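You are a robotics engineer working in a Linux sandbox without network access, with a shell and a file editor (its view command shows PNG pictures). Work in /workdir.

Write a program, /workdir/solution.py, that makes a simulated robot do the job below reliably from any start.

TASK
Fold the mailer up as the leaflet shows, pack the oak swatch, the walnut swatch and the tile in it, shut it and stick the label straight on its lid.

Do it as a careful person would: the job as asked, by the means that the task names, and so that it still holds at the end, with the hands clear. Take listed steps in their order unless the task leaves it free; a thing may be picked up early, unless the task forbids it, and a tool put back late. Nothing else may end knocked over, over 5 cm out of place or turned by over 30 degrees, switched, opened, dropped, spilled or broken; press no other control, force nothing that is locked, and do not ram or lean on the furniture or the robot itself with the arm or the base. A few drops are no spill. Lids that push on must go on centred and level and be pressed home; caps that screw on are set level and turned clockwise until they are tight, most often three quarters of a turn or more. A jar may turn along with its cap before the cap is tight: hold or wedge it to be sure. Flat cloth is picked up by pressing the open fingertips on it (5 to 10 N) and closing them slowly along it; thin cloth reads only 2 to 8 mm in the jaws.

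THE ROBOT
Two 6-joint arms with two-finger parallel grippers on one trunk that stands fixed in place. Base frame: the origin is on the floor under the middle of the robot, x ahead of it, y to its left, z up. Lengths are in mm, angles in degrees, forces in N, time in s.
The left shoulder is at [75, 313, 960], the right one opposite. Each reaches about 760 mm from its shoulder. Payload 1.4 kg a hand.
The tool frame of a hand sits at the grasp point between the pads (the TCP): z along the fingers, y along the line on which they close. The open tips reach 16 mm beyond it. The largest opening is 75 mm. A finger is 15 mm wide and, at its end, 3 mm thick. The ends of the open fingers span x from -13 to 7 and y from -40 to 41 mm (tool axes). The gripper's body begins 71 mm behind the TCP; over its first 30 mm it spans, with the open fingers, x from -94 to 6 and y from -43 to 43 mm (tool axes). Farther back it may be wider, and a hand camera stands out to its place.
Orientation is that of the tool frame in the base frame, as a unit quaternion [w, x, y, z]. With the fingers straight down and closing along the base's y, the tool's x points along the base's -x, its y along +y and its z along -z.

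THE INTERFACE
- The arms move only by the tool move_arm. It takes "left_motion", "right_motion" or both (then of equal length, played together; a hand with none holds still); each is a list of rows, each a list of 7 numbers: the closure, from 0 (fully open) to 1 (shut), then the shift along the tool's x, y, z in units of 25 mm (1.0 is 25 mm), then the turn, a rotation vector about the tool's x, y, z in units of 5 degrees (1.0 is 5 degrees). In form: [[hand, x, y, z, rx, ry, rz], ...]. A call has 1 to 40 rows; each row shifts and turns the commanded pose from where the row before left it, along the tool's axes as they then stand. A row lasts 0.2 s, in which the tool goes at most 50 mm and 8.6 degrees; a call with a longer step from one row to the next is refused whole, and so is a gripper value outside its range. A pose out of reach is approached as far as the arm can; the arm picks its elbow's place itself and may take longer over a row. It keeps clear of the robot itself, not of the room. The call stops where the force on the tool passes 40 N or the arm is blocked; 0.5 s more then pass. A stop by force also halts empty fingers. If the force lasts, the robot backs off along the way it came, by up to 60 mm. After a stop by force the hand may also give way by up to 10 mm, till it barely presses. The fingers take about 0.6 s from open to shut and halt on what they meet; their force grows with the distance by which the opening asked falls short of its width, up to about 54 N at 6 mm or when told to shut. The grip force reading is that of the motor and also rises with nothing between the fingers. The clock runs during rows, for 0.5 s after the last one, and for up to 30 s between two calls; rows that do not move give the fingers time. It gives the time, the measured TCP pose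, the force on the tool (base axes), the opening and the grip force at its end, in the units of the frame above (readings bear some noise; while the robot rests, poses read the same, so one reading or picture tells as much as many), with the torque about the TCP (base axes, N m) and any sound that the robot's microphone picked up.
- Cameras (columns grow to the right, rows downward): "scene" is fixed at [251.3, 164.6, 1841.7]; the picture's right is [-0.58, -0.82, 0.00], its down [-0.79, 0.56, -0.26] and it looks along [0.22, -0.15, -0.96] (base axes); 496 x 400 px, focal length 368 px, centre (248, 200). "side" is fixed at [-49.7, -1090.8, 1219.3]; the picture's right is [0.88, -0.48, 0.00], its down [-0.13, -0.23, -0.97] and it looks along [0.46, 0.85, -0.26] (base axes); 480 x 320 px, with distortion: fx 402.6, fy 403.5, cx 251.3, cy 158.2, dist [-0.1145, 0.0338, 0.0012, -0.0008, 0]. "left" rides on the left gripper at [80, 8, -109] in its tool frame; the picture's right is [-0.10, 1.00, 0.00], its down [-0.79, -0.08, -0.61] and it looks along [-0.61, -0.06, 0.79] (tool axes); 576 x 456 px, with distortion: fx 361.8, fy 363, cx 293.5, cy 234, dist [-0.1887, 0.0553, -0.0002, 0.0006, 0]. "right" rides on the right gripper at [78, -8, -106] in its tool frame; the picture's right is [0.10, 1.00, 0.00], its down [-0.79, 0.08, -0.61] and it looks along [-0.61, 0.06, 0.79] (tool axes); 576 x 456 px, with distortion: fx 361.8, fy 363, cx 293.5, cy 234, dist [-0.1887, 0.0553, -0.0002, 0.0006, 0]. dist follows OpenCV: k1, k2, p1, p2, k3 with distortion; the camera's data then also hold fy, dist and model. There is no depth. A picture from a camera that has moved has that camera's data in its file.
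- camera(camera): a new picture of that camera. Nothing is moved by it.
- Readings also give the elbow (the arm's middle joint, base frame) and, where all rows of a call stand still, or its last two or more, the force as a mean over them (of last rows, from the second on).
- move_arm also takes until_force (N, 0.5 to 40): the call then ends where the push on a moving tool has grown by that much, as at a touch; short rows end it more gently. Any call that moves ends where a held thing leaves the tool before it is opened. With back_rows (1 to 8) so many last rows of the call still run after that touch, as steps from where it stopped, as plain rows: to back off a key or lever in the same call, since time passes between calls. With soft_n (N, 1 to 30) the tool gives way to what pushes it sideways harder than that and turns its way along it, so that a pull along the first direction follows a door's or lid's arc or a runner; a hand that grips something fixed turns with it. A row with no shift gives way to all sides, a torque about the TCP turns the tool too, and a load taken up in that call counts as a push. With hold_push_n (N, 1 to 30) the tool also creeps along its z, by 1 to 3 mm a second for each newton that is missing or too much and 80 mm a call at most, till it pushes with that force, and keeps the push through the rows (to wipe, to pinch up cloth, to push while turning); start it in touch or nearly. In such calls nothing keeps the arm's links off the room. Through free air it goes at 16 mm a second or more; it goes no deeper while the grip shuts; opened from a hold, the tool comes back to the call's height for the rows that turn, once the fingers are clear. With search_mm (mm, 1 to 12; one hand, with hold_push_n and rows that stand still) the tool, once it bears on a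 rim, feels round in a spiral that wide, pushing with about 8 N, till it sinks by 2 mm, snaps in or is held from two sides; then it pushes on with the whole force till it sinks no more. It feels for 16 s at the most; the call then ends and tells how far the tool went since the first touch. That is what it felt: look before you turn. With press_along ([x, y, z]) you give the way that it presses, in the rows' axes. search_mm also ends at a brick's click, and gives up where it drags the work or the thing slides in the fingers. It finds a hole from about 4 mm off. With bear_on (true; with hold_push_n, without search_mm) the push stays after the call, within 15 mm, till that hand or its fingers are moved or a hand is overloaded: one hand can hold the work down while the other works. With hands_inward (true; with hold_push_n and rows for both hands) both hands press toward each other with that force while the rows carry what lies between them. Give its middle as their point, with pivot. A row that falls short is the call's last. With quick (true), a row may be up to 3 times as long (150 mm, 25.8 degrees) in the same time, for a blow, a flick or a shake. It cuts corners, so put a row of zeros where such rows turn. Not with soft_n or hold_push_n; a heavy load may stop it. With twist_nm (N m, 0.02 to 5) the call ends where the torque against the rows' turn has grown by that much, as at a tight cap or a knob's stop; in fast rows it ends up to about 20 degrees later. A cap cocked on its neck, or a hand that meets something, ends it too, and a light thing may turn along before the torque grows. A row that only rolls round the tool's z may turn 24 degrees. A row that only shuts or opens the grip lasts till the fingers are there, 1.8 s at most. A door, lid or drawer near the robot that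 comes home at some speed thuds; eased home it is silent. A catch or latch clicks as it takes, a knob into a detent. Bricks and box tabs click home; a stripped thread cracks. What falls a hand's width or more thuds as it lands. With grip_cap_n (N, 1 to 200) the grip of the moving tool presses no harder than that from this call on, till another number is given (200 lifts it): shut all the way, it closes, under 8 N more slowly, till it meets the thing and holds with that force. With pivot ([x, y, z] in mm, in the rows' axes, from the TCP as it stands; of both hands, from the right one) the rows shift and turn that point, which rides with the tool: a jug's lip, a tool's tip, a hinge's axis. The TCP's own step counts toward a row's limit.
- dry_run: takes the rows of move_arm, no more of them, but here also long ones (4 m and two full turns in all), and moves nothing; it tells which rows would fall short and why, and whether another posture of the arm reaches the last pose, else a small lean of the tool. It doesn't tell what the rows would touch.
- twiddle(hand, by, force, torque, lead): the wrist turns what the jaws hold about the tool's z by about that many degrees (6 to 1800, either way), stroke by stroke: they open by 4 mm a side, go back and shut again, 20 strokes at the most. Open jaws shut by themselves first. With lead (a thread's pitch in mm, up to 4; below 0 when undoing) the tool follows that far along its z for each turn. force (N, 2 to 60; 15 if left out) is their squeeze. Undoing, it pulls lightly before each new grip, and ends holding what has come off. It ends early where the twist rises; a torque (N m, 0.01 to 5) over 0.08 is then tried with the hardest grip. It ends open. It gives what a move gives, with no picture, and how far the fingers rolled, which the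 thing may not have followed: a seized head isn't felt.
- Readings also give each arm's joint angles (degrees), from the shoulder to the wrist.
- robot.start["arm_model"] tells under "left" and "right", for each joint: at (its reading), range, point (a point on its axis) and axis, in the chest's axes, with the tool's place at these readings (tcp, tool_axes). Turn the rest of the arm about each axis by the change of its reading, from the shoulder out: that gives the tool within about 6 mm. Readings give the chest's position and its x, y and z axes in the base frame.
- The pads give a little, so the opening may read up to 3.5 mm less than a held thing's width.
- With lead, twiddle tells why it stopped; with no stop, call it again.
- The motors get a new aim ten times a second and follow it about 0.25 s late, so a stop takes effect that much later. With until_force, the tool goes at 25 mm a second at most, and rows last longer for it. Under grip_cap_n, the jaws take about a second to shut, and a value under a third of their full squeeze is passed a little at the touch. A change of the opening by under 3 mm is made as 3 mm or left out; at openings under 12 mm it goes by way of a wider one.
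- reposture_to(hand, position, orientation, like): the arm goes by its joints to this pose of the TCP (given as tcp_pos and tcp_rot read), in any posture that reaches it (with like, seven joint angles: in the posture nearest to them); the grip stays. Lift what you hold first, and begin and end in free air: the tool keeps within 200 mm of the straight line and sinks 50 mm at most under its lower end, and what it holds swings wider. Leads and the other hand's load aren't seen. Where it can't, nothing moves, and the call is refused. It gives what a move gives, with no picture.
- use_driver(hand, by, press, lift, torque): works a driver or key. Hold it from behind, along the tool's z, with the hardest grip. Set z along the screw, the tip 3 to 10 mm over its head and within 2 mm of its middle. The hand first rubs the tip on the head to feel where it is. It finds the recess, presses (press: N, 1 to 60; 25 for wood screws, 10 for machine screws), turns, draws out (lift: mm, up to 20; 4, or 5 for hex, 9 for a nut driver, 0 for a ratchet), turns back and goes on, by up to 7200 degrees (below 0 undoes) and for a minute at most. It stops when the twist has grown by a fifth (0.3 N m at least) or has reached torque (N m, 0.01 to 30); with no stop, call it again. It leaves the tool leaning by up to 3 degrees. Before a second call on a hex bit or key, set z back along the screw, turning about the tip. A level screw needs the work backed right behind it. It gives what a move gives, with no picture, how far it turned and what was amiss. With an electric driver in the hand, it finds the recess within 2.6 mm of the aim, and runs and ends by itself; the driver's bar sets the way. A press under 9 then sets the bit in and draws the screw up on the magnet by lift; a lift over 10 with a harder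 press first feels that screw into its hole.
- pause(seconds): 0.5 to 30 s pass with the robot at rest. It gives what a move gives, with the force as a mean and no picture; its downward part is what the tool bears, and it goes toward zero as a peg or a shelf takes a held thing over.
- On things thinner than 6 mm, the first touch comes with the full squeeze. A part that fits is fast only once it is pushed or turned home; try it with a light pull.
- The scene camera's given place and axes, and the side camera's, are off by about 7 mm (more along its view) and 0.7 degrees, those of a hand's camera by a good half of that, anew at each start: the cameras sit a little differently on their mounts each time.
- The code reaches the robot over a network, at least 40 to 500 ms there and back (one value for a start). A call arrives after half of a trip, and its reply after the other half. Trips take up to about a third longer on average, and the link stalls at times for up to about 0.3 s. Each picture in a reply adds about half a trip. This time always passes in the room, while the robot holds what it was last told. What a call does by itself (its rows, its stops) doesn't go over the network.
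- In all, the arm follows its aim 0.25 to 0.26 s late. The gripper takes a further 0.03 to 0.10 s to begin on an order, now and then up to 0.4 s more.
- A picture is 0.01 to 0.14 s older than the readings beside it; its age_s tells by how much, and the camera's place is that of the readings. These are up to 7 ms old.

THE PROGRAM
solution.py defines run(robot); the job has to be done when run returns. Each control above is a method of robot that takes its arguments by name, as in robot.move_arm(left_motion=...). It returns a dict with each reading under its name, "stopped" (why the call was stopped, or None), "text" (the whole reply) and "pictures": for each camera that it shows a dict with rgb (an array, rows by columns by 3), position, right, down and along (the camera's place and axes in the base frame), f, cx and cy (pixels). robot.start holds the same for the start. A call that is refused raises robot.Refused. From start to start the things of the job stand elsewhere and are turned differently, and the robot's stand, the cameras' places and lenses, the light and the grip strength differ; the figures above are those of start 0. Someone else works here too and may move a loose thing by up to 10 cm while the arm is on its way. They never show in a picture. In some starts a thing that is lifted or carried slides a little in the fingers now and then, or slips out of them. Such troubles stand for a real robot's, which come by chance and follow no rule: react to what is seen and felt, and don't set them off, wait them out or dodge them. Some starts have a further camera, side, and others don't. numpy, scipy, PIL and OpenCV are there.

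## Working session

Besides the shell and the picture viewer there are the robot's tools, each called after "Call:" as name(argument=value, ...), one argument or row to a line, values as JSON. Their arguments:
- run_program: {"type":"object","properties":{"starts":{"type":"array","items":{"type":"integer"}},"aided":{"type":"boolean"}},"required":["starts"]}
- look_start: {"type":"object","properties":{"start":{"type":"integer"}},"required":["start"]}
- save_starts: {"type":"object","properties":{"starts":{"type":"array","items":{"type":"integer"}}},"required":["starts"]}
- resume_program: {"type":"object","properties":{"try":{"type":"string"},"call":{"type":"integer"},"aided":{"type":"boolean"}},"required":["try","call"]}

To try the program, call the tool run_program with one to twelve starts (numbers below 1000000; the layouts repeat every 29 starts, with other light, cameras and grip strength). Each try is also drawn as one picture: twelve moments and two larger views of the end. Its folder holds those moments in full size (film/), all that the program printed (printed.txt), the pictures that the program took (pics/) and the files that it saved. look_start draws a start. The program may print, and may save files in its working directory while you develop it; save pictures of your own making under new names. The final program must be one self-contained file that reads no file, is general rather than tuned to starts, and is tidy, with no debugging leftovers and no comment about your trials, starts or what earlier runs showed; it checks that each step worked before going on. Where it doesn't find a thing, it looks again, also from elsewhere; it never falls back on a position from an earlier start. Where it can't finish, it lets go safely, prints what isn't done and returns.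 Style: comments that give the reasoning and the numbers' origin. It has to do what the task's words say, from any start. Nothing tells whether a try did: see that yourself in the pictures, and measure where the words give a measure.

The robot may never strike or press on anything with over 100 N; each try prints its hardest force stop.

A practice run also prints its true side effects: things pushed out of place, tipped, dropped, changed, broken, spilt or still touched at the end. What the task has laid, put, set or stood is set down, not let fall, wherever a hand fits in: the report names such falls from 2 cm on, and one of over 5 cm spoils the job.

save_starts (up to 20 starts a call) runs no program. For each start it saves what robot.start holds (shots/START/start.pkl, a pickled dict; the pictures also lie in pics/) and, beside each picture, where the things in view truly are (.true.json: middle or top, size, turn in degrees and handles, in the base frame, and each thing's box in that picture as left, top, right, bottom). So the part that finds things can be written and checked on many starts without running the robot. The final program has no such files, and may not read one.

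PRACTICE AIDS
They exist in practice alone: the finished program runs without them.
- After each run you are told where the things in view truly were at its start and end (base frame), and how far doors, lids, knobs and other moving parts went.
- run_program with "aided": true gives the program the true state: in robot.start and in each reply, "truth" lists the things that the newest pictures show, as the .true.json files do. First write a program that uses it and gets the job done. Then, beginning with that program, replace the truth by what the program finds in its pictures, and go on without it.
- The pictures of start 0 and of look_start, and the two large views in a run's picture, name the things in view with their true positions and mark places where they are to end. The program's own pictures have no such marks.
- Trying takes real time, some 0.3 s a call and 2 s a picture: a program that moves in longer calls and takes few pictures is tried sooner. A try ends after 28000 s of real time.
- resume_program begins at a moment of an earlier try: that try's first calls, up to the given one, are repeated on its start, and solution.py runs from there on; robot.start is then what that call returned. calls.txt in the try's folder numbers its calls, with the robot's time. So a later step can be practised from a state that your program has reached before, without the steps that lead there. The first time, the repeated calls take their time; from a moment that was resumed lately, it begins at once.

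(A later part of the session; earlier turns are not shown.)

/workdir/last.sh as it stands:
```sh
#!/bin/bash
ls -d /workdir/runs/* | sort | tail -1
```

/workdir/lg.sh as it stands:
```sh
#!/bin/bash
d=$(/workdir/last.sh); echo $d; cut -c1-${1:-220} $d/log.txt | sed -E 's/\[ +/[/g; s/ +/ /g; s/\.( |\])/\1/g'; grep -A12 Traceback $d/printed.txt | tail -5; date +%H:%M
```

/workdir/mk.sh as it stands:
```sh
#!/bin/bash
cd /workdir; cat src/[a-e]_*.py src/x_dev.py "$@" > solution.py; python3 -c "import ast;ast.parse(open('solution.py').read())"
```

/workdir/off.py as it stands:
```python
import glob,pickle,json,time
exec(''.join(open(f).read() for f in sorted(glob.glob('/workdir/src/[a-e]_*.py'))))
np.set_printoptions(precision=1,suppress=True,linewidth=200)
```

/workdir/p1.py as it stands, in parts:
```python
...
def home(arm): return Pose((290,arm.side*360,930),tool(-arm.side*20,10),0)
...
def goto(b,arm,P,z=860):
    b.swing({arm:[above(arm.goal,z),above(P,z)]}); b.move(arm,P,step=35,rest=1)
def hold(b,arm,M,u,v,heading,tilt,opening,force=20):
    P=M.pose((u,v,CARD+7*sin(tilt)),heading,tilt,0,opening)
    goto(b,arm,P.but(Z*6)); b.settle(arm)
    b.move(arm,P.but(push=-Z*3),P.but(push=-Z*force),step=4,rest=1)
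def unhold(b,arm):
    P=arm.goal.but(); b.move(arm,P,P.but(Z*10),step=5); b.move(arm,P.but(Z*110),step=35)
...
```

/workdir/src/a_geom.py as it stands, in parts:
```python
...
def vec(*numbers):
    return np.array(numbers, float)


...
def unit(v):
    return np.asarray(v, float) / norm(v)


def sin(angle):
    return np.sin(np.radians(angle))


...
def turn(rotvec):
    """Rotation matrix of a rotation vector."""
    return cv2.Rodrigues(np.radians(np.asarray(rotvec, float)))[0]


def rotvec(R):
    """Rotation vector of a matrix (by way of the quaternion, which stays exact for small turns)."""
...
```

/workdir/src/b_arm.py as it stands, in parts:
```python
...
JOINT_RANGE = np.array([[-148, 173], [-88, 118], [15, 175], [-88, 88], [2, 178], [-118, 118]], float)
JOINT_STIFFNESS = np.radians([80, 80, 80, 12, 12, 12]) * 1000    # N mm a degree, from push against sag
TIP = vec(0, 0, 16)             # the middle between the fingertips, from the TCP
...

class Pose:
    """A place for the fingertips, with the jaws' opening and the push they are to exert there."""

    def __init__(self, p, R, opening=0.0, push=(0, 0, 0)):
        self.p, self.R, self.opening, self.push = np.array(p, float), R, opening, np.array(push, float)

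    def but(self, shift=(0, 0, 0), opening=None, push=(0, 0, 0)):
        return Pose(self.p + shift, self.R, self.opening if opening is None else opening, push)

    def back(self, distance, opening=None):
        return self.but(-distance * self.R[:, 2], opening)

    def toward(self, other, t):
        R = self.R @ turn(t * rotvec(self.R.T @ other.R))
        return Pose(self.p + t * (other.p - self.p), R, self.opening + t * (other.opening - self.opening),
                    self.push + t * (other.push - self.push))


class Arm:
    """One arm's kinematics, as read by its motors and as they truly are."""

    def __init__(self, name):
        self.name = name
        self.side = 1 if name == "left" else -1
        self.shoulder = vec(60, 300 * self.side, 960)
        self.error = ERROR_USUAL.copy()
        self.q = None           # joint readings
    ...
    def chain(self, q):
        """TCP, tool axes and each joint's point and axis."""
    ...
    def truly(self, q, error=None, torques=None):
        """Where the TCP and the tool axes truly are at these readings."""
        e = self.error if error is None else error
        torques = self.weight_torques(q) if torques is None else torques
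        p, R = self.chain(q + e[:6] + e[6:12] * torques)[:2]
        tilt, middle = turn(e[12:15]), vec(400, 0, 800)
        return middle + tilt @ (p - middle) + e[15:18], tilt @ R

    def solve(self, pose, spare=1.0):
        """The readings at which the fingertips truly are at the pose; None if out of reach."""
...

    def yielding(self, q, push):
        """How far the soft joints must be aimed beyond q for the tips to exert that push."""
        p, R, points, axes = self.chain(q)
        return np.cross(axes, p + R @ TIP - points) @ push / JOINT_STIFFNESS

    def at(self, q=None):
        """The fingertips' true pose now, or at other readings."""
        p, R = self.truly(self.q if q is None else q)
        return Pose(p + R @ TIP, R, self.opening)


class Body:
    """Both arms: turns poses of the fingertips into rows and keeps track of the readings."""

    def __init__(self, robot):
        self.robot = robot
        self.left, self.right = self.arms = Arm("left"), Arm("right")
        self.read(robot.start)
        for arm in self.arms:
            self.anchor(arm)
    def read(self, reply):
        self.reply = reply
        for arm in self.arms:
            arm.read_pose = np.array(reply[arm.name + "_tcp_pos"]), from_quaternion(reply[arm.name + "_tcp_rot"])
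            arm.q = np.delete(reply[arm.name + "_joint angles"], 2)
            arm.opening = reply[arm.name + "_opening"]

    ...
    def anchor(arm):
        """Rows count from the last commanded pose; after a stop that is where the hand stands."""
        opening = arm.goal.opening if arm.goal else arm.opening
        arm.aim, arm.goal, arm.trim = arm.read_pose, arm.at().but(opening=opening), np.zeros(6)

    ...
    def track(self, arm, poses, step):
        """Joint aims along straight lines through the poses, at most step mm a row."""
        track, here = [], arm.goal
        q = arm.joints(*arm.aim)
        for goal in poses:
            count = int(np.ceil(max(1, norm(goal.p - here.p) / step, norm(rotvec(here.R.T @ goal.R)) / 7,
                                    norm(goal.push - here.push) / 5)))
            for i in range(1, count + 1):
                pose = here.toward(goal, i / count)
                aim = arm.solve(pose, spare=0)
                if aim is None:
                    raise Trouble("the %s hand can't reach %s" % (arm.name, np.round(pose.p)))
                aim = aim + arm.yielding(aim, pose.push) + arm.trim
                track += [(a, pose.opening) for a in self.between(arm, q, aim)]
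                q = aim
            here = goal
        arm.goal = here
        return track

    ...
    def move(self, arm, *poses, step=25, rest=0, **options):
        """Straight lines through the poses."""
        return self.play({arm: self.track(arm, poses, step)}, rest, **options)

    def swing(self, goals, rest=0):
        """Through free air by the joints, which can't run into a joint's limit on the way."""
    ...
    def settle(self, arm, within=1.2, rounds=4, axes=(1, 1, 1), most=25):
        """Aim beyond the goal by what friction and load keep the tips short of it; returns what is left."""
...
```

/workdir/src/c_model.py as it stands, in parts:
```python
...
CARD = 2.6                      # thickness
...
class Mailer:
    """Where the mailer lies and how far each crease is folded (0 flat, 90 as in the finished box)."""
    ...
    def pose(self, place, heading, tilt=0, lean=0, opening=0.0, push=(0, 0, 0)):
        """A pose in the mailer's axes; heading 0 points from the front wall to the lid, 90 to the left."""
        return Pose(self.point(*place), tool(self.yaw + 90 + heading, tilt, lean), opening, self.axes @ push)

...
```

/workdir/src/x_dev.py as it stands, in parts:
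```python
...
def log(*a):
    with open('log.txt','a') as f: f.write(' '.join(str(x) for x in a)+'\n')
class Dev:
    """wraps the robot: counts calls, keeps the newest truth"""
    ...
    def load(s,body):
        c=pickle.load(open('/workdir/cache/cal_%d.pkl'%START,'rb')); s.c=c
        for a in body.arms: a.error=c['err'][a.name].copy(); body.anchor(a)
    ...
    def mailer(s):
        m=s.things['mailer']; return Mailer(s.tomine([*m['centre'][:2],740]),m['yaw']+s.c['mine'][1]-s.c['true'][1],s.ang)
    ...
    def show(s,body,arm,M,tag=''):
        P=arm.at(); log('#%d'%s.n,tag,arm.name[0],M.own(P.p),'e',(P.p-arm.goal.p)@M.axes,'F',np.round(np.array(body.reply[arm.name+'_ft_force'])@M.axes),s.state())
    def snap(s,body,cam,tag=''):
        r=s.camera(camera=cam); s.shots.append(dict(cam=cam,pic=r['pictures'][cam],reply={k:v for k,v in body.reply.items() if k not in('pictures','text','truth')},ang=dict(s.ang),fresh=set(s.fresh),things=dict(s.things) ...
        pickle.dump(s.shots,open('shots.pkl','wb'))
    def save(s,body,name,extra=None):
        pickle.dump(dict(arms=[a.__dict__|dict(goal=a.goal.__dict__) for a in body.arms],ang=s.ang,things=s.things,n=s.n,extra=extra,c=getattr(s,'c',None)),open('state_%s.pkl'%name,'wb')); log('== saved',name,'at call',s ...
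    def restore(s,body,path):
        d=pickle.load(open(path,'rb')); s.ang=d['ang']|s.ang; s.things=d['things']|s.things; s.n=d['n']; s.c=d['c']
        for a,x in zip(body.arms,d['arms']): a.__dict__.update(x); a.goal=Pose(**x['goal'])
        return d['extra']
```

View /workdir/start0/pics/000_scene.png

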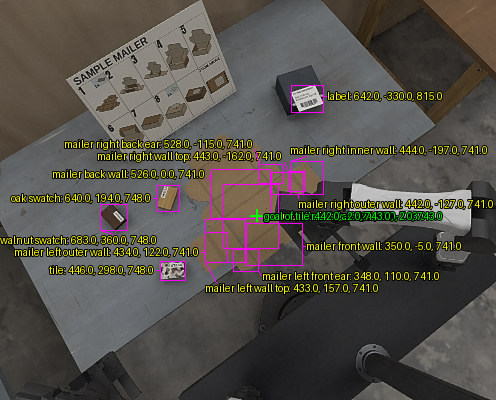

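```bash
cd /workdir && ls v cache runs runs/019_start0 runs/019_start0/film runs/019_start0/pics; ./lg.sh; cat shots/0/pics/000_scene.true.json | head -c 5000
```

```text
cache:
cal_0.pkl
cal_14.pkl
cal_22.pkl
cal_29.pkl

runs:
003_start0
004_start0
005_start0
006_start0
007_start0
008_start0
009_start0
010_start0
011_start0
012_start0
012_start14
012_start22
012_start29
013_start0
014_start0
015_start0
016_start0
017_start0
018_start0
019_start0

runs/019_start0:
calls.txt
film
film.png
log.txt
pics
printed.txt
shots.pkl
solution.py

runs/019_start0/film:
00_0s.png
01_17s.png
02_32s.png
03_44s.png
04_60s.png
05_77s.png
06_98s.png
07_118s.png
08_142s.png
09_167s.png
10_196s.png
11_227s.png

runs/019_start0/pics:
019_scene.json
019_scene.png
031_scene.json
031_scene.png

v:
a.png
avg.npy
b.png
cal.pkl
l0.png
l1.png
l2.png
m0.png
m1.png
m2.png
m3.png
/workdir/runs/019_start0
#25 hold l [-61.4 16.5 2.1] e [-6.4 -3.5 -4.3] F [-1 -2 19] | 481 -3 741 y-90 t0
0 0 0 3 20 F0.1 v-124.5 z-0.7 | F0.4 v-109.3 z10.7 | F0.4 v-106.0 z11.2 | 481 -3 741 y-90 t0
0 0 0 6 20 F-0.0 v-126.5 z-5.1 | F-0.0 v-125.3 z-1.3 | F-0.0 v-125.3 z-1.3 | 481 -3 741 y-90 t0
0 0 0 6 3 F-0.0 v-114.5 z-0.3 | F0.3 v-100.4 z10.0 | F0.3 v-94.9 z10.5 | 483 -4 741 y-89 t0
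0 8 0 3 20 F0.3 v-126.6 z-4.4 | F0.3 v-105.8 z11.4 | F0.3 v-104.8 z11.8 | 483 -4 741 y-89 t0
0 8 0 6 20 F0.1 v-109.6 z0.3 | F0.1 v-88.9 z20.8 | F0.1 v-83.5 z22.9 | 484 -4 741 y-88 t0
0 8 0 6 3 F0.1 v-125.9 z-5.2 | F0.1 v-125.3 z-0.6 | F0.1 v-125.4 z-1.1 | 485 -4 741 y-88 t0
0 14 0 3 20 F0.1 v-127.0 z-7.5 | F0.1 v-116.8 z6.5 | F0.1 v-108.6 z13.2 | 485 -4 741 y-88 t0
0 14 0 6 20 F0.1 v-125.4 z-2.5 | F0.1 v-101.4 z17.2 | F0.1 v-95.4 z19.3 | 485 -4 741 y-88 t0
0 14 0 6 3 F0.1 v-125.3 z-1.5 | F0.1 v-82.8 z25.2 | F0.1 v-82.4 z24.7 | 485 -4 741 y-88 t0
75 5 0 3 20 F0.1 v-121.7 z-0.7 | F0.1 v-104.9 z18.1 | F0.1 v-104.9 z18.1 | 485 -4 741 y-88 t0
75 5 0 6 20 F0.1 v-110.4 z0.5 | F5.6 v-108.7 z8.1 | F5.6 v-108.9 z7.4 F=6 | 485 -4 741 y-88 t0
75 5 0 6 3 F0.7 v-108.9 z0.7 | F8.4 v-107.6 z10.0 | F8.4 v-107.4 z10.1 F=8 | 486 -5 742 y-88 t0
45 12 0 3 20 F0.0 v-124.9 z-2.0 | F0.0 v-107.3 z11.2 | F0.0 v-102.3 z13.0 | 486 -5 741 y-88 t0
45 12 0 6 20 F0.0 v-124.7 z-1.5 | F0.0 v-90.2 z21.2 | F0.0 v-87.9 z21.6 | 486 -5 741 y-88 t0
45 12 0 6 3 F0.0 v-126.2 z-2.5 | F0.0 v-86.3 z23.8 | F0.0 v-84.8 z24.5 | 487 -5 741 y-88 t0
45 12 15 3 20 F0.0 v-125.5 z-2.6 | F0.0 v-106.5 z14.8 | F0.0 v-104.3 z15.3 | 487 -5 741 y-88 t0
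45 12 15 6 20 F0.0 v-126.3 z-5.8 | F0.0 v-93.2 z23.7 | F0.0 v-84.1 z28.2 | 487 -5 741 y-88 t0
45 12 15 6 3 F0.0 v-124.2 z-1.7 | F0.0 v-77.5 z29.9 | F0.0 v-77.5 z29.9 | 487 -5 741 y-88 t0
23:43
{"time_s": 0.0, "things": [{"name": "mailer", "centre": [438.0, -3.0, 741.0], "size": [186.0, 113.0, 3.0], "yaw": -88.0, "tilt": 0, "foot_top_z": [740.0, 743.0], "box": [223, 184, 278, 248]}, {"name": "oak swatch", "centre": [640.0, 194.0, 748.0], "size": [70.0, 45.0, 16.0], "yaw": 129.0, "tilt": 0, "foot_top_z": [740.0, 756.0], "box": [157, 185, 179, 211]}, {"name": "mailer inside", "top": [442.0, -2.0, 743.0], "size": [142.0, 86.0], "yaw": -88.0}, {"name": "walnut swatch", "centre": [683.0, 360.0, 748.0], "size": [70.0, 45.0, 16.0], "yaw": 10.0, "tilt": 0, "foot_top_z": [740.0, 756.0], "box": [100, 204, 127, 230]}, {"name": "tile", "centre": [446.0, 298.0, 748.0], "size": [70.0, 45.0, 16.0], "yaw": 61.0, "tilt": 0, "foot_top_z": [740.0, 756.0], "box": [160, 261, 185, 280]}, {"name": "label", "centre": [642.0, -330.0, 815.0], "size": [80.0, 70.0, 0.0], "yaw": -105.0, "tilt": 0, "foot_top_z": [815.0, 816.0], "box": [291, 85, 323, 112]}, {"name": "mailer front wall", "centre": [350.0, -5.0, 741.0], "moves": "turns", "axis": [-0.03, 1.0, 0.0], "pivot": [381.0, -4.0, 741.0], "now": -0.0, "shut_open": [90.0, 0.0], "box": [246, 223, 302, 265]}, {"name": "mailer right front ear", "centre": [355.0, -120.0, 741.0], "handles": [[359.0, -139.0, 741.0]], "moves": "turns", "axis": [-1.0, -0.03, 0.0], "pivot": [352.0, -95.0, 741.0], "now": -0.0, "shut_open": [90.0, 0.0]}, {"name": "mailer left front ear", "centre": [348.0, 110.0, 741.0], "handles": [[351.0, 129.0, 741.0]], "moves": "turns", "axis": [1.0, 0.03, 0.0], "pivot": [346.0, 85.0, 741.0], "now": -0.0, "shut_open": [90.0, 0.0], "box": [233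, 249, 258, 271]}, {"name": "mailer right outer wall", "centre": [442.0, -127.0, 741.0], "moves": "turns", "axis": [-1.0, -0.03, 0.0], "pivot": [441.0, -96.0, 741.0], "now": -0.0, "shut_open": [90.0, 0.0], "box": [271, 172, 303, 194]}, {"name": "mailer right wall top", "centre": [443.0, -162.0, 741.0], "moves": "turns", "axis": [-1.0, -0.03, 0.0], "pivot": [443.0, -159.0, 741.0], "now": 0.0, "shut_open": [90.0, 0.0], "box": [288, 171, 305, 191]}, {"name": "mailer right inner wall", "centre": [444.0, -197.0, 741.0], "handles": [[444.0, -220.0, 741.0]], "moves": "turns", "axis": [-1.0, -0.03, 0.0], "pivot": [443.0, -166.0, 741.0], "now": 0.0, "shut_open": [90.0, 0.0], "box": [290, 161, 323, 194]}, {"name": "mailer left outer wall", "centre": [434.0, 122.0, 741.0], "moves": "turns", "axis": [1.0, 0.03, 0.0], "pivot": [435.0, 91.0, 741.0], "now": -0.0, "shut_open": [90.0, 0.0], "box": [205, 219, 245, 262]}, {"name": "mailer back wall", "centre": [526.0, 0.0, 741.0], "moves": "turns", "axis": [0.03, -1.0, 0.0], "pivot": [494.0, -1.0, 741.0], "now": -0.0, "shut_open": [90.0, 0.0], "box": [211, 169, 270, 218]}, {"name": "mailer right back ear", "centre": [528.0, -115.0, 741.0], "handles": [[525.0, -134.0, 741.0]], "moves": "turns", "axis": [-1.0, -0.03, 0.0], "pivot": [529.0, -90.0, 741.0], "now": 0.0, "shut_open": [90.0, 0.0], "box": [259, 164, 282, 183]}, {"name": "mailer left wall top", "centre": [433.0, 157.0, 741.0], "moves": "turns", "axis": [1.0, 0.03, 0.0], "pivot": [433.0, 154.0, 741.0], "now": 0.0, "shut_open": [90.0, 0.0], "box": [205, 232, 227, 262]}]}
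```

```bash
cd /workdir && python3 - <<'E'
s=open('src/b_arm.py').read()
old=s[s.index('class Pose:'):s.index('class Arm:')]
new='''class Pose:
    """A place for the fingertips, with the jaws' opening and the push and moment they are to exert there."""

    def __init__(self, p, R, opening=0.0, push=(0, 0, 0), moment=(0, 0, 0)):
        self.p, self.R, self.opening = np.array(p, float), R, opening
        self.push, self.moment = np.array(push, float), np.array(moment, float)

    def but(self, shift=(0, 0, 0), opening=None, push=(0, 0, 0), moment=(0, 0, 0)):
        return Pose(self.p + shift, self.R, self.opening if opening is None else opening, push, moment)

    def back(self, distance, opening=None):
        return self.but(-distance * self.R[:, 2], opening)

    def swung(self, centre, turned):
        """This pose turned about a point by a rotation vector."""
        R = turn(turned)
        return Pose(centre + R @ (self.p - centre), R @ self.R, self.opening)

    def toward(self, other, t):
        p, opening, push, moment = (getattr(self, name) * (1 - t) + getattr(other, name) * t
                                    for name in ("p", "opening", "push", "moment"))
        return Pose(p, self.R @ turn(t * rotvec(self.R.T @ other.R)), opening, push, moment)


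'''
s=s.replace(old,new)
s=s.replace('''    def yielding(self, q, push):
        """How far the soft joints must be aimed beyond q for the tips to exert that push."""
        p, R, points, axes = self.chain(q)
        return np.cross(axes, p + R @ TIP - points) @ push / JOINT_STIFFNESS''','''    def yielding(self, q, pose):
        """How far the soft joints must be aimed beyond q for the tips to exert the pose's push and moment."""
        p, R, points, axes = self.chain(q)
        return (np.cross(axes, p + R @ TIP - points) @ pose.push + axes @ pose.moment) / JOINT_STIFFNESS''')
s=s.replace('arm.yielding(aim, pose.push)','arm.yielding(aim, pose)')
open('src/b_arm.py','w').write(s)
E
cat > e13.py <<'E'

def span(M,u,v,heading,tilt,lean,op,cmd,force,share=1.0,w=CARD):
    """pivot finger (the one away from the lean) at u,v"""
    P=M.pose((u,v,w+7*abs(sin(tilt))),heading,tilt,lean,cmd)
    leftward=M.axes@turn(Z*heading)@vec(-1,0,0)
    y=P.R[:,1]*np.sign(P.R[:,1]@leftward)
    return P.but(y*op/2,push=-Z*force,moment=np.cross(-y*op/2*share,-Z*force))
def run(robot):
    robot=Dev(robot); b=Body(robot); robot.load(b); L,R=b.arms
    b.swing({L:[home(L)],R:[home(R)]}); robot.snap(b,'scene'); M=robot.mailer()
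    l0=-15
    f=lambda lean,op=75,cmd=75,force=0,share=1,v=-45:span(M,45,v,90,10,lean,op,cmd,force,share)
    goto(b,R,f(l0).but(Z*6)); b.settle(R); robot.show(b,R,M,'pre')
    b.move(R,f(l0,force=3),f(l0,force=22),step=4,rest=1); robot.show(b,R,M,'press')
    b.move(R,f(l0,72,50,22),rest=5,grip_cap_n=8); robot.show(b,R,M,'grip'); log(R.opening,b.reply['right_finger_force'])
    for lean in (-5,5,15,25,35):
        b.move(R,f(lean,70,50,22),rest=1); robot.show(b,R,M,'lean%d'%lean); log(R.opening,b.reply['right_finger_force'],rotvec(R.at().R@R.goal.R.T))
    robot.snap(b,'scene')
    b.move(R,f(15,70,50,22),f(5,75,75,15),f(0,75,75,0),f(0).but(Z*50),rest=1); robot.snap(b,'scene'); robot.show(b,R,M,'off')
    robot.save(b,'a')
E
./mk.sh p1.py e13.py
```

```text
(no output)
```

Call:
run_program(
  starts=[0],
  aided=true,
)

```text
start 0: the program crashed; ended at 20 s after 14 calls; force stops 0; side effects: fs box is still touched; picture: runs/020_start0/film.png
truly, at the start (base frame, mm): mailer middle [438.0, -3.0, 741.0], turned -88.0 degrees; oak swatch middle [640.0, 194.0, 748.0], turned 129.0 degrees; mailer inside top [442.0, -2.0, 743.0], turned -88.0 degrees; walnut swatch middle [683.0, 360.0, 748.0], turned 10.0 degrees; tile middle [446.0, 298.0, 748.0], turned 61.0 degrees; label middle [642.0, -330.0, 815.0], turned -105.0 degrees; mailer front wall middle [350.0, -5.0, 741.0], turned to -0.0 degrees (shut 90.0, open 0.0); mailer right front ear middle [355.0, -120.0, 741.0], turned to -0.0 degrees (shut 90.0, open 0.0); mailer left front ear middle [348.0, 110.0, 741.0], turned to -0.0 degrees (shut 90.0, open 0.0); mailer right outer wall middle [442.0, -127.0, 741.0], turned to -0.0 degrees (shut 90.0, open 0.0); mailer right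 wall top middle [443.0, -162.0, 741.0], turned to 0.0 degrees (shut 90.0, open 0.0); mailer right inner wall middle [444.0, -197.0, 741.0], turned to 0.0 degrees (shut 90.0, open 0.0); mailer left outer wall middle [434.0, 122.0, 741.0], turned to -0.0 degrees (shut 90.0, open 0.0); mailer back wall middle [526.0, 0.0, 741.0], turned to -0.0 degrees (shut 90.0, open 0.0); mailer right back ear middle [528.0, -115.0, 741.0], turned to 0.0 degrees (shut 90.0, open 0.0); mailer left wall top middle [433.0, 157.0, 741.0], turned to 0.0 degrees (shut 90.0, open 0.0)
truly, at the end (base frame, mm): mailer middle [437.0, -2.0, 741.0], turned -88.0 degrees; oak swatch middle [640.0, 194.0, 748.0], turned 129.0 degrees; mailer inside top [441.0, -2.0, 743.0], turned -88.0 degrees; walnut swatch middle [683.0, 360.0, 748.0], turned 10.0 degrees; tile middle [446.0, 298.0, 748.0], turned 61.0 degrees; label middle [642.0, -330.0, 815.0], turned -105.0 degrees; mailer front wall middle [349.0, -5.0, 741.0], turned to 0.0 degrees (shut 90.0, open 0.0); mailer right front ear middle [353.0, -120.0, 742.0], turned to 1.2 degrees (shut 90.0, open 0.0); mailer right outer wall middle [440.0, -127.0, 742.0], turned to 0.1 degrees (shut 90.0, open 0.0); mailer right wall top middle [441.0, -162.0, 742.0], turned to -0.0 degrees (shut 90.0, open 0.0); mailer back wall middle [525.0, 0.0, 742.0], turned to -0.0 degrees (shut 90.0, open 0.0); mailer right inner wall middle [442.0, -196.0, 742.0], turned to -0.0 degrees (shut 90.0, open 0.0); mailer right back ear middle [527.0, -115.0, 742.0], turned to 0.0 degrees (shut 90.0, open 0.0); mailer left front ear middle [347.0, 110.0, 742.0], turned to 0.1 degrees (shut 90.0, open 0.0); mailer left outer wall middle [433.0, 123.0, 742.0], turned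 to 0.1 degrees (shut 90.0, open 0.0); mailer left wall top middle [432.0, 158.0, 742.0], turned to -0.0 degrees (shut 90.0, open 0.0)
truly, parts that move: mailer front wall turns from 90 (shut) to 0 (open) degrees: -0 at the start, -17 to -0 on the way, 0 at the end; mailer right front ear turns from 90 (shut) to 0 (open) degrees: -0 at the start, -0 to 2.8 on the way, 1.2 at the end; mailer left front ear turns from 90 (shut) to 0 (open) degrees: -0 at the start, -0 to 0.1 on the way, 0.1 at the end; mailer right outer wall turns from 90 (shut) to 0 (open) degrees: -0 at the start, -0.1 to 0.1 on the way, 0.1 at the end; mailer right wall top turns from 90 (shut) to 0 (open) degrees: 0 at the start, 0 to 0 on the way, -0 at the end; mailer right inner wall turns from 90 (shut) to 0 (open) degrees: 0 at the start, 0 to 0 on the way, -0 at the end; mailer left outer wall turns from 90 (shut) to 0 (open) degrees: -0 at the start, -0.1 to 0.1 on the way, 0.1 at the end; mailer back wall turns from 90 (shut) to 0 (open) degrees: -0 at the start, -1.8 to 1.2 on the way, -0 at the end
Traceback (most recent call last):
  File "solution.py", line 831, in run
    b.move(R,f(lean,70,50,22),rest=1); robot.show(b,R,M,'lean%d'%lean); log(R.opening,b.reply['right_finger_force'],rotvec(R.at().R@R.goal.R.T))
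    ~~~~~~^^^^^^^^^^^^^^^^^^^^^^^^^^^
  File "solution.py", line 283, in move
    return self.play({arm: self.track(arm, poses, step)}, rest, **options)
                           ~~~~~~~~~~^^^^^^^^^^^^^^^^^^
  File "solution.py", line 260, in track
    raise Trouble("the %s hand can't reach %s" % (arm.name, np.round(pose.p)))
<run_path>.Trouble: the right hand can't reach [372. -56. 768.]
```

```bash
cd /workdir && ./lg.sh
```

```text
/workdir/runs/020_start0
#8 pre r [44.7 -80.4 3 ] e [-0.3 0.8 2.9] F [2 -4 12] F=-6 B=-2 | 435 -3 760 y-88 t10
#9 press r [50.8 -85.7 -5.7] e [5.8 -4.5 0.2] F [0 -1 34] F=-14 B=-2 RFe=3 | 436 -3 755 y-88 t4
#10 grip r [50.8 -86.5 -6 ] e [5.8 -6.8 -0.5] F [1 -4 34] F=-17 B=-2 RFe=3 | 436 -3 752 y-88 t1
73.5 8.5
#11 lean-5 r [49.4 -84.9 -5 ] e [4.4 -5.1 -5.8] F [1 -2 29] F=-8 B=1 RFe=3 | 437 -3 743 y-88 t2
73.6 9.9 [-1.3 1 -0.2]
#12 lean5 r [47.9 -74.4 0.1] e [2.9 5.5 -6.7] F [1 -4 26] RFe=1 | 437 -2 741 y-88 t0
55.0 0.1 [-1 -1.4 -0 ]
#13 lean15 r [46.6 -71.3 5.6] e [1.6 7.5 -7.3] F [-1 -2 26] RFe=1 | 437 -2 741 y-88 t0
51.5 0.2 [-0.8 -1.7 0.3]
#14 lean25 r [45.7 -67.9 10.3] e [0.7 8.8 -8.3] F [-1 0 26] RFe=1 | 437 -2 741 y-88 t0
51.1 0.1 [0.2 -1.7 0.2]
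  File "solution.py", line 283, in move
    return self.play({arm: self.track(arm, poses, step)}, rest, **options)
                           ~~~~~~~~~~^^^^^^^^^^^^^^^^^^
  File "solution.py", line 260, in track
    raise Trouble("the %s hand can't reach %s" % (arm.name, np.round(pose.p)))
23:51
```

```bash
cd /workdir && cat >> p1.py <<'E'

def span(M,u,v,heading,tilt,lean,op,cmd,force,share=1.0,w=CARD):
    """pivot finger (the one away from the lean) at u,v"""
    P=M.pose((u,v,w+7*abs(sin(tilt))),heading,tilt,lean,cmd)
    leftward=M.axes@turn(Z*heading)@vec(-1,0,0)
    y=P.R[:,1]*np.sign(P.R[:,1]@leftward)
    return P.but(y*op/2,push=-Z*force,moment=np.cross(-y*op/2*share,-Z*force))
def drag(b,arm,M,u,v,heading,tilt,shift,force=12):
    hold(b,arm,M,u,v,heading,tilt,60,force)
    P=arm.goal.but(shift,push=-Z*force+unit(shift)*force*.45); b.move(arm,arm.goal.but(push=P.push),P,step=10,rest=1)
    b.move(arm,P.but(push=-Z*force)); unhold(b,arm)
E
cat > e13.py <<'E'

def run(robot):
    robot=Dev(robot); b=Body(robot); robot.load(b); L,R=b.arms
    b.swing({L:[home(L)],R:[home(R)]}); robot.snap(b,'scene'); M=robot.mailer()
    drag(b,R,M,0,10,40,15,vec(55,0,0)); b.swing({R:[home(R)]}); robot.snap(b,'scene'); M=robot.mailer(); robot.show(b,R,M,'dragged')
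    robot.save(b,'on')
    l0=-2
    f=lambda lean,op=75,cmd=75,force=0,share=1,v=-48:span(M,45,v,90,25,lean,op,cmd,force,share)
    goto(b,R,f(l0).but(Z*6)); b.settle(R); robot.show(b,R,M,'pre')
    b.move(R,f(l0,force=3,share=.5),f(l0,force=22,share=.6),step=4,rest=1); robot.show(b,R,M,'press')
    b.move(R,f(l0,72,50,22,.6),rest=5,grip_cap_n=8); robot.show(b,R,M,'grip'); log(R.opening,b.reply['right_finger_force'])
    for lean in (5,15,25,35):
        b.move(R,f(lean,70,50,22),rest=1); robot.show(b,R,M,'lean%d'%lean); log(R.opening,b.reply['right_finger_force'],rotvec(R.at().R@R.goal.R.T))
    robot.snap(b,'scene')
    b.move(R,f(15,70,50,22),f(5,75,75,15),f(0,75,75,0),f(0).but(Z*50),rest=1); robot.snap(b,'scene'); robot.show(b,R,M,'off')
    robot.save(b,'a')
E
./mk.sh p1.py e13.py
```

```text
(no output)
```

Call:
run_program(
  starts=[0],
  aided=true,
)

```text
start 0: the program crashed; ended at 32 s after 20 calls; force stops 1, the hardest at 40 N; side effects: fs box front is still touched; picture: runs/021_start0/film.png
truly, at the start (base frame, mm): mailer middle [438.0, -3.0, 741.0], turned -88.0 degrees; oak swatch middle [640.0, 194.0, 748.0], turned 129.0 degrees; mailer inside top [442.0, -2.0, 743.0], turned -88.0 degrees; walnut swatch middle [683.0, 360.0, 748.0], turned 10.0 degrees; tile middle [446.0, 298.0, 748.0], turned 61.0 degrees; label middle [642.0, -330.0, 815.0], turned -105.0 degrees; mailer front wall middle [350.0, -5.0, 741.0], turned to -0.0 degrees (shut 90.0, open 0.0); mailer right front ear middle [355.0, -120.0, 741.0], turned to -0.0 degrees (shut 90.0, open 0.0); mailer left front ear middle [348.0, 110.0, 741.0], turned to -0.0 degrees (shut 90.0, open 0.0); mailer right outer wall middle [442.0, -127.0,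 741.0], turned to -0.0 degrees (shut 90.0, open 0.0); mailer right wall top middle [443.0, -162.0, 741.0], turned to 0.0 degrees (shut 90.0, open 0.0); mailer right inner wall middle [444.0, -197.0, 741.0], turned to 0.0 degrees (shut 90.0, open 0.0); mailer left outer wall middle [434.0, 122.0, 741.0], turned to -0.0 degrees (shut 90.0, open 0.0); mailer back wall middle [526.0, 0.0, 741.0], turned to -0.0 degrees (shut 90.0, open 0.0); mailer right back ear middle [528.0, -115.0, 741.0], turned to 0.0 degrees (shut 90.0, open 0.0); mailer left wall top middle [433.0, 157.0, 741.0], turned to 0.0 degrees (shut 90.0, open 0.0)
truly, at the end (base frame, mm): mailer middle [474.0, -2.0, 742.0], turned -89.0 degrees; oak swatch middle [640.0, 194.0, 748.0], turned 129.0 degrees; mailer inside top [478.0, -2.0, 743.0], turned -89.0 degrees; walnut swatch middle [683.0, 360.0, 748.0], turned 10.0 degrees; tile middle [446.0, 298.0, 748.0], turned 61.0 degrees; label middle [642.0, -330.0, 815.0], turned -105.0 degrees; mailer front wall middle [386.0, -4.0, 741.0], turned to 0.1 degrees (shut 90.0, open 0.0); mailer right front ear middle [389.0, -119.0, 742.0], turned to 0.2 degrees (shut 90.0, open 0.0); mailer right outer wall middle [476.0, -127.0, 742.0], turned to 0.2 degrees (shut 90.0, open 0.0); mailer right wall top middle [477.0, -162.0, 742.0], turned to -0.0 degrees (shut 90.0, open 0.0); mailer right inner wall middle [477.0, -196.0, 742.0], turned to -0.0 degrees (shut 90.0, open 0.0); mailer left front ear middle [385.0, 111.0, 742.0], turned to 0.0 degrees (shut 90.0, open 0.0); mailer right back ear middle [563.0, -116.0, 742.0], turned to 0.0 degrees (shut 90.0, open 0.0); mailer back wall middle [562.0, -1.0, 742.0], turned to -0.1 degrees (shut 90.0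, open 0.0); mailer left outer wall middle [472.0, 123.0, 742.0], turned to 0.2 degrees (shut 90.0, open 0.0); mailer left wall top middle [471.0, 158.0, 742.0], turned to -0.0 degrees (shut 90.0, open 0.0)
truly, parts that move: mailer front wall turns from 90 (shut) to 0 (open) degrees: -0 at the start, -0 to 0.3 on the way, 0.1 at the end; mailer right front ear turns from 90 (shut) to 0 (open) degrees: -0 at the start, -0 to 0.2 on the way, 0.2 at the end; mailer left front ear turns from 90 (shut) to 0 (open) degrees: -0 at the start, -0 to -0 on the way, 0 at the end; mailer right outer wall turns from 90 (shut) to 0 (open) degrees: -0 at the start, -0 to 0.3 on the way, 0.2 at the end; mailer right wall top turns from 90 (shut) to 0 (open) degrees: 0 at the start, 0 to 0 on the way, -0 at the end; mailer right inner wall turns from 90 (shut) to 0 (open) degrees: 0 at the start, 0 to 0 on the way, -0 at the end; mailer left outer wall turns from 90 (shut) to 0 (open) degrees: -0 at the start, -0 to 0.2 on the way, 0.2 at the end; mailer back wall turns from 90 (shut) to 0 (open) degrees: -0 at the start, -0.1 to -0 on the way, -0.1 at the end
Traceback (most recent call last):
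  File "solution.py", line 838, in run
    b.move(R,f(lean,70,50,22),rest=1); robot.show(b,R,M,'lean%d'%lean); log(R.opening,b.reply['right_finger_force'],rotvec(R.at().R@R.goal.R.T))
    ~~~~~~^^^^^^^^^^^^^^^^^^^^^^^^^^^
  File "solution.py", line 283, in move
    return self.play({arm: self.track(arm, poses, step)}, rest, **options)
                           ~~~~~~~~~~^^^^^^^^^^^^^^^^^^
  File "solution.py", line 260, in track
    raise Trouble("the %s hand can't reach %s" % (arm.name, np.round(pose.p)))
<run_path>.Trouble: the right hand can't reach [406. -54. 770.]
```

```bash
cd /workdir && ./lg.sh
```

```text
/workdir/runs/021_start0
#12 dragged r [351.4 -193.8 186.1] e [1.2 0.7 0.2] F [0 4 1] | 475 -2 741 y-89 t0
== saved on at call 12 t 19.0
#15 pre r [44.9 -85.3 10.6] e [-0.1 0.2 0.3] F [0 -0 0] | 475 -2 741 y-89 t0
#16 press r [51.2 -91.3 -1.2] e [6.2 -5.8 -5.4] F [1 -3 23] | 475 -2 741 y-89 t0
!! #17 stopped stopped in row 2 (right hand): the force on the tool passed its limit at 40 N (the readings are from after the stop); the commanded pose is now the measured one
#17 grip r [48 -87.3 3.4] e [0 0 0] F [0 -0 2] | 474 -2 742 y-89 t0
71.4 0.2
#18 lean5 r [53.1 -89 2.3] e [8.1 -6.1 -6.3] F [-1 0 21] | 474 -2 742 y-89 t0
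51.1 0.0 [-2.3 0.7 -0.2]
#19 lean15 r [51.7 -84.5 8.2] e [6.7 -2.7 -6.4] F [-0 -0 20] | 474 -2 742 y-89 t0
50.9 0.0 [-1.6 0.2 -0.4]
#20 lean25 r [50.2 -80.8 13.4] e [5.2 -1.1 -6.9] F [1 -2 20] | 474 -2 742 y-89 t0
50.7 0.1 [-1.4 0.4 -0.4]
  File "solution.py", line 283, in move
    return self.play({arm: self.track(arm, poses, step)}, rest, **options)
                           ~~~~~~~~~~^^^^^^^^^^^^^^^^^^
  File "solution.py", line 260, in track
    raise Trouble("the %s hand can't reach %s" % (arm.name, np.round(pose.p)))
23:53
```

```bash
cd /workdir && cat > t.py <<'E'
from off import *
exec(open('p1.py').read())
c=pickle.load(open('cache/cal_0.pkl','rb'))
R=Arm('right'); R.error=c['err']['right']; L=Arm('left'); L.error=c['err']['left']
np.set_printoptions(precision=2)
print(R.error[6:12],L.error[6:12])
M=Mailer((475,-2,740),-89)
P=span(M,45,-48,90,25,-2,75,75,22,.6); q=R.solve(P)
p,Rr,pts,ax=R.chain(q); tq=(np.cross(ax,p+Rr@TIP-pts)@P.push+ax@P.moment)/1000
print(tq, (R.at(q+R.error[6:12]*tq).p-R.at(q).p)@M.axes)
for xc in (300,380,460):
  for yc in (-60,0,80):
    M=Mailer((xc,yc,740),-90); out=[]
    for u in (45,-45):
      for tilt in (10,25,35):
        ok=[l for l in range(-60,61,5) if R.solve(M.pose((u,-70,25),90,tilt,l)) is not None]
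        out.append('%d..%d'%(ok[0],ok[-1]) if ok else '-')
    print(xc,yc,out)
E
python3 t.py
```

```text
[0.   0.05 0.04 0.35 0.71 0.  ] [-0.    0.05  0.05  0.22  0.88  0.  ]
[0.   8.9  5.33 1.28 0.5  0.2 ] [ 3.74 -3.78 -4.13]
300 -60 ['-60..55', '-60..60', '-20..60', '-60..50', '-60..60', '-60..60']
300 0 ['-60..55', '-60..60', '-55..60', '-60..50', '-60..60', '-60..60']
300 80 ['-60..50', '-60..60', '-60..60', '-60..35', '-60..55', '-60..60']
380 -60 ['-60..45', '-50..50', '-45..55', '-60..40', '-60..50', '-55..55']
380 0 ['-60..40', '-60..50', '-50..55', '-60..30', '-60..45', '-60..55']
380 80 ['-60..35', '-60..45', '-60..55', '-60..15', '-60..35', '-60..50']
460 -60 ['-60..30', '-55..35', '-55..40', '-60..25', '-60..35', '-60..40']
460 0 ['-60..25', '-60..35', '-60..40', '-60..15', '-60..30', '-60..35']
460 80 ['-60..15', '-60..30', '-60..40', '-60..-5', '-60..15', '-60..25']
```

```bash
cd /workdir && python3 - <<'E'
s=open('src/b_arm.py').read()
old=s[s.index('    def yielding(self'):s.index('class Body:')]
new='''    def load_torques(self, q, pose):
        """N m with which the joints exert the pose's push and moment."""
        p, R, points, axes = self.chain(q)
        return (np.cross(axes, p + R @ TIP - points) @ pose.push + axes @ pose.moment) / 1000

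    def flex(self, q, pose):
        """Degrees by which the links give under that load, unseen by the motors."""
        return LOAD_FLEX * self.error[6:12] * self.load_torques(q, pose)

    def yielding(self, q, pose):
        """How far the soft joints must be aimed beyond q to exert that load."""
        return self.load_torques(q, pose) / JOINT_STIFFNESS + self.flex(q, pose)

    def at(self):
        """The fingertips' true pose now."""
        p, R = self.truly(self.q - (self.flex(self.q, self.goal) if self.goal else 0))
        return Pose(p + R @ TIP, R, self.opening)


'''
s=s.replace(old,new)
s=s.replace("JOINT_STIFFNESS = np.radians([80, 80, 80, 12, 12, 12]) * 1000    # N mm a degree, from push against sag","JOINT_STIFFNESS = np.radians([80, 80, 80, 12, 12, 12])    # N m a degree, from push against sag\nLOAD_FLEX = 1.3                 # a link's give under a push, against that fitted for its own weight")
s=s.replace('''        opening = arm.goal.opening if arm.goal else arm.opening
        arm.aim, arm.goal, arm.trim = arm.read_pose, arm.at().but(opening=opening), np.zeros(6)''','''        opening, arm.goal = arm.goal.opening if arm.goal else arm.opening, None
        arm.aim, arm.goal, arm.trim = arm.read_pose, arm.at().but(opening=opening), np.zeros(6)''')
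open('src/b_arm.py','w').write(s)
s=open('src/x_dev.py').read()
s=s.replace("a.goal=Pose(**x['goal'])","a.goal=Pose(**x['goal'])")
open('src/x_dev.py','w').write(s)
E
cat > e13.py <<'E'

def run(robot):
    robot=Dev(robot); b=Body(robot); robot.restore(b,'/workdir/runs/021_start0/state_on.pkl'); M=robot.mailer(); L,R=b.arms
    l0=-2; F=15
    f=lambda lean,op=75,cmd=75,force=0,share=1,v=-48:span(M,45,v,90,30,lean,op,cmd,force,share)
    goto(b,R,f(l0).but(Z*6)); b.settle(R); robot.show(b,R,M,'pre')
    b.move(R,f(l0,force=3,share=.5),f(l0,force=F,share=.6),step=4,rest=1); robot.show(b,R,M,'press')
    robot.snap(b,'right')
    b.move(R,f(l0,72,50,F,.6),rest=5,grip_cap_n=7); robot.show(b,R,M,'grip'); log(R.opening,b.reply['right_finger_force'])
    for lean in (5,12,20,30):
        b.move(R,f(lean,70,50,F),rest=1); robot.show(b,R,M,'lean%d'%lean); log(R.opening,b.reply['right_finger_force'],rotvec(R.at().R@R.goal.R.T))
    robot.snap(b,'right')
    b.move(R,f(15,70,50,F),f(5,75,75,10),f(0,75,75,0),f(0).but(Z*50),rest=1); robot.snap(b,'scene'); robot.show(b,R,M,'off')
    robot.save(b,'a')
E
./mk.sh p1.py e13.py
```

```text
(no output)
```

Call:
resume_program(
  try="021_start0",
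  call=12,
  aided=true,
)

```text
start 0: the program ran to its end; ended at 38 s after 15 calls; force stops 0; side effects: none; picture: runs/022_start0/film.png
truly, at the start (base frame, mm): mailer middle [438.0, -3.0, 741.0], turned -88.0 degrees; oak swatch middle [640.0, 194.0, 748.0], turned 129.0 degrees; mailer inside top [442.0, -2.0, 743.0], turned -88.0 degrees; walnut swatch middle [683.0, 360.0, 748.0], turned 10.0 degrees; tile middle [446.0, 298.0, 748.0], turned 61.0 degrees; label middle [642.0, -330.0, 815.0], turned -105.0 degrees; mailer front wall middle [350.0, -5.0, 741.0], turned to -0.0 degrees (shut 90.0, open 0.0); mailer right front ear middle [355.0, -120.0, 741.0], turned to -0.0 degrees (shut 90.0, open 0.0); mailer left front ear middle [348.0, 110.0, 741.0], turned to -0.0 degrees (shut 90.0, open 0.0); mailer right outer wall middle [442.0, -127.0, 741.0], turned to -0.0 degrees (shut 90.0, open 0.0); mailer right wall top middle [443.0, -162.0, 741.0], turned to 0.0 degrees (shut 90.0, open 0.0); mailer right inner wall middle [444.0, -197.0, 741.0], turned to 0.0 degrees (shut 90.0, open 0.0); mailer left outer wall middle [434.0, 122.0, 741.0], turned to -0.0 degrees (shut 90.0, open 0.0); mailer back wall middle [526.0, 0.0, 741.0], turned to -0.0 degrees (shut 90.0, open 0.0); mailer right back ear middle [528.0, -115.0, 741.0], turned to 0.0 degrees (shut 90.0, open 0.0); mailer left wall top middle [433.0, 157.0, 741.0], turned to 0.0 degrees (shut 90.0, open 0.0)
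truly, at the end (base frame, mm): mailer middle [474.0, -2.0, 742.0], turned -89.0 degrees; oak swatch middle [640.0, 194.0, 748.0], turned 129.0 degrees; mailer inside top [478.0, -2.0, 743.0], turned -89.0 degrees; walnut swatch middle [683.0, 360.0, 748.0], turned 10.0 degrees; tile middle [446.0, 298.0, 748.0], turned 61.0 degrees; label middle [642.0, -330.0, 815.0], turned -105.0 degrees; mailer front wall middle [386.0, -4.0, 742.0], turned to 0.1 degrees (shut 90.0, open 0.0); mailer right front ear middle [389.0, -119.0, 742.0], turned to 0.2 degrees (shut 90.0, open 0.0); mailer right outer wall middle [476.0, -127.0, 742.0], turned to 0.1 degrees (shut 90.0, open 0.0); mailer right wall top middle [476.0, -162.0, 742.0], turned to -0.0 degrees (shut 90.0, open 0.0); mailer right inner wall middle [477.0, -196.0, 742.0], turned to -0.0 degrees (shut 90.0, open 0.0); mailer left front ear middle [385.0, 111.0, 742.0], turned to 0.0 degrees (shut 90.0, open 0.0); mailer back wall middle [562.0, -1.0, 742.0], turned to -0.0 degrees (shut 90.0, open 0.0); mailer right back ear middle [562.0, -116.0, 742.0], turned to 0.0 degrees (shut 90.0, open 0.0); mailer left outer wall middle [471.0, 123.0, 742.0], turned to 0.1 degrees (shut 90.0, open 0.0); mailer left wall top middle [471.0, 158.0, 742.0], turned to 0.0 degrees (shut 90.0, open 0.0)
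truly, parts that move: mailer front wall turns from 90 (shut) to 0 (open) degrees: -0 at the start, -0 to 14.7 on the way, 0.1 at the end; mailer right front ear turns from 90 (shut) to 0 (open) degrees: -0 at the start, -0 to 0.2 on the way, 0.2 at the end; mailer left front ear turns from 90 (shut) to 0 (open) degrees: -0 at the start, -0 to -0 on the way, 0 at the end; mailer right outer wall turns from 90 (shut) to 0 (open) degrees: -0 at the start, -0 to 0.1 on the way, 0.1 at the end; mailer right wall top turns from 90 (shut) to 0 (open) degrees: 0 at the start, 0 to 0 on the way, -0 at the end; mailer right inner wall turns from 90 (shut) to 0 (open) degrees: 0 at the start, 0 to 0 on the way, -0 at the end; mailer left outer wall turns from 90 (shut) to 0 (open) degrees: -0 at the start, -0 to 0.2 on the way, 0.1 at the end; mailer back wall turns from 90 (shut) to 0 (open) degrees: -0 at the start, -0 to -0 on the way, -0 at the end
```

```bash
cd /workdir && ./lg.sh
```

```text
/workdir/runs/022_start0
#17 pre r [45 -85 11.2] e [-0 0.4 0.4] F [-1 -1 -0] | 475 -2 741 y-89 t0
#18 press r [46.7 -86.6 5 ] e [1.7 -1.2 0.2] F [1 -1 16] | 475 -2 741 y-89 t0
#20 grip r [46.7 -84.1 4.8] e [1.7 -0.1 -0 ] F [1 -1 15] | 474 -2 742 y-89 t0
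66.7 8.5
#21 lean5 r [47.5 -83.7 9.1] e [2.5 -0.8 -0 ] F [0 -2 15] F=8 | 474 -2 741 y-89 t0
66.5 6.7 [-1.1 -0.1 0.1]
#22 lean12 r [47.9 -82.8 13.2] e [2.9 -0.5 -0.1] F [0 -3 16] F=15 | 474 -2 741 y-89 t0
66.2 5.4 [-1.2 -0.4 0.2]
#23 lean20 r [46.5 -77 15.8] e [1.5 3.9 -2.3] F [0 -1 13] | 473 -2 742 y-89 t0
51.7 0.0 [-0.9 -1 0.3]
#24 lean30 r [46.2 -75 20.8] e [1.2 3.3 -2.8] F [1 -4 15] | 473 -2 741 y-89 t0
51.5 0.1 [-0.9 -0.8 0.1]
#27 off r [44.3 -85.3 54.5] e [-0.7 0.2 -1.6] F [-0 4 -0] | 474 -2 742 y-89 t0
== saved a at call 27 t 38.0
23:55
```

```bash
cd /workdir && cat > e13.py <<'E'

def run(robot):
    robot=Dev(robot); b=Body(robot); robot.restore(b,'/workdir/runs/021_start0/state_on.pkl'); M=robot.mailer(); L,R=b.arms
    l0=-2
    for F,cap in ((20,12),(24,18),(28,26)):
        f=lambda lean,op=75,cmd=75,force=0,share=1,v=-46.5:span(M,45,v,90,30,lean,op,cmd,force,share)
        if R.goal.p[2]>850: goto(b,R,f(l0).but(Z*6))
        else: b.move(R,f(l0).but(Z*6),rest=1)
        b.settle(R)
        b.move(R,f(l0,force=3,share=.5),f(l0,force=15,share=.6),step=4,rest=1)
        b.move(R,f(l0,72,50,15,.6),rest=5,grip_cap_n=7); robot.show(b,R,M,'grip'); log(R.opening,b.reply['right_finger_force'])
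        op=R.opening+2
        b.move(R,f(l0,op,50,F,.7),rest=3,grip_cap_n=cap); robot.show(b,R,M,'grip'); log(R.opening,b.reply['right_finger_force'])
        for lean in (5,12,17,22,30):
            b.move(R,f(lean,op,50,F),rest=1); robot.show(b,R,M,'lean%d op%.1f g%.1f'%(lean,R.opening,b.reply['right_finger_force']))
            if R.opening<55: break
        b.move(R,f(lean/2,70,50,F),f(5,75,75,10),f(0,75,75,0),f(0).but(Z*50),rest=1); robot.snap(b,'scene'); M=robot.mailer(); robot.show(b,R,M,'off')
        if robot.ang['front']>5: break
    robot.save(b,'a')
E
./mk.sh p1.py e13.py
```

```text
(no output)
```

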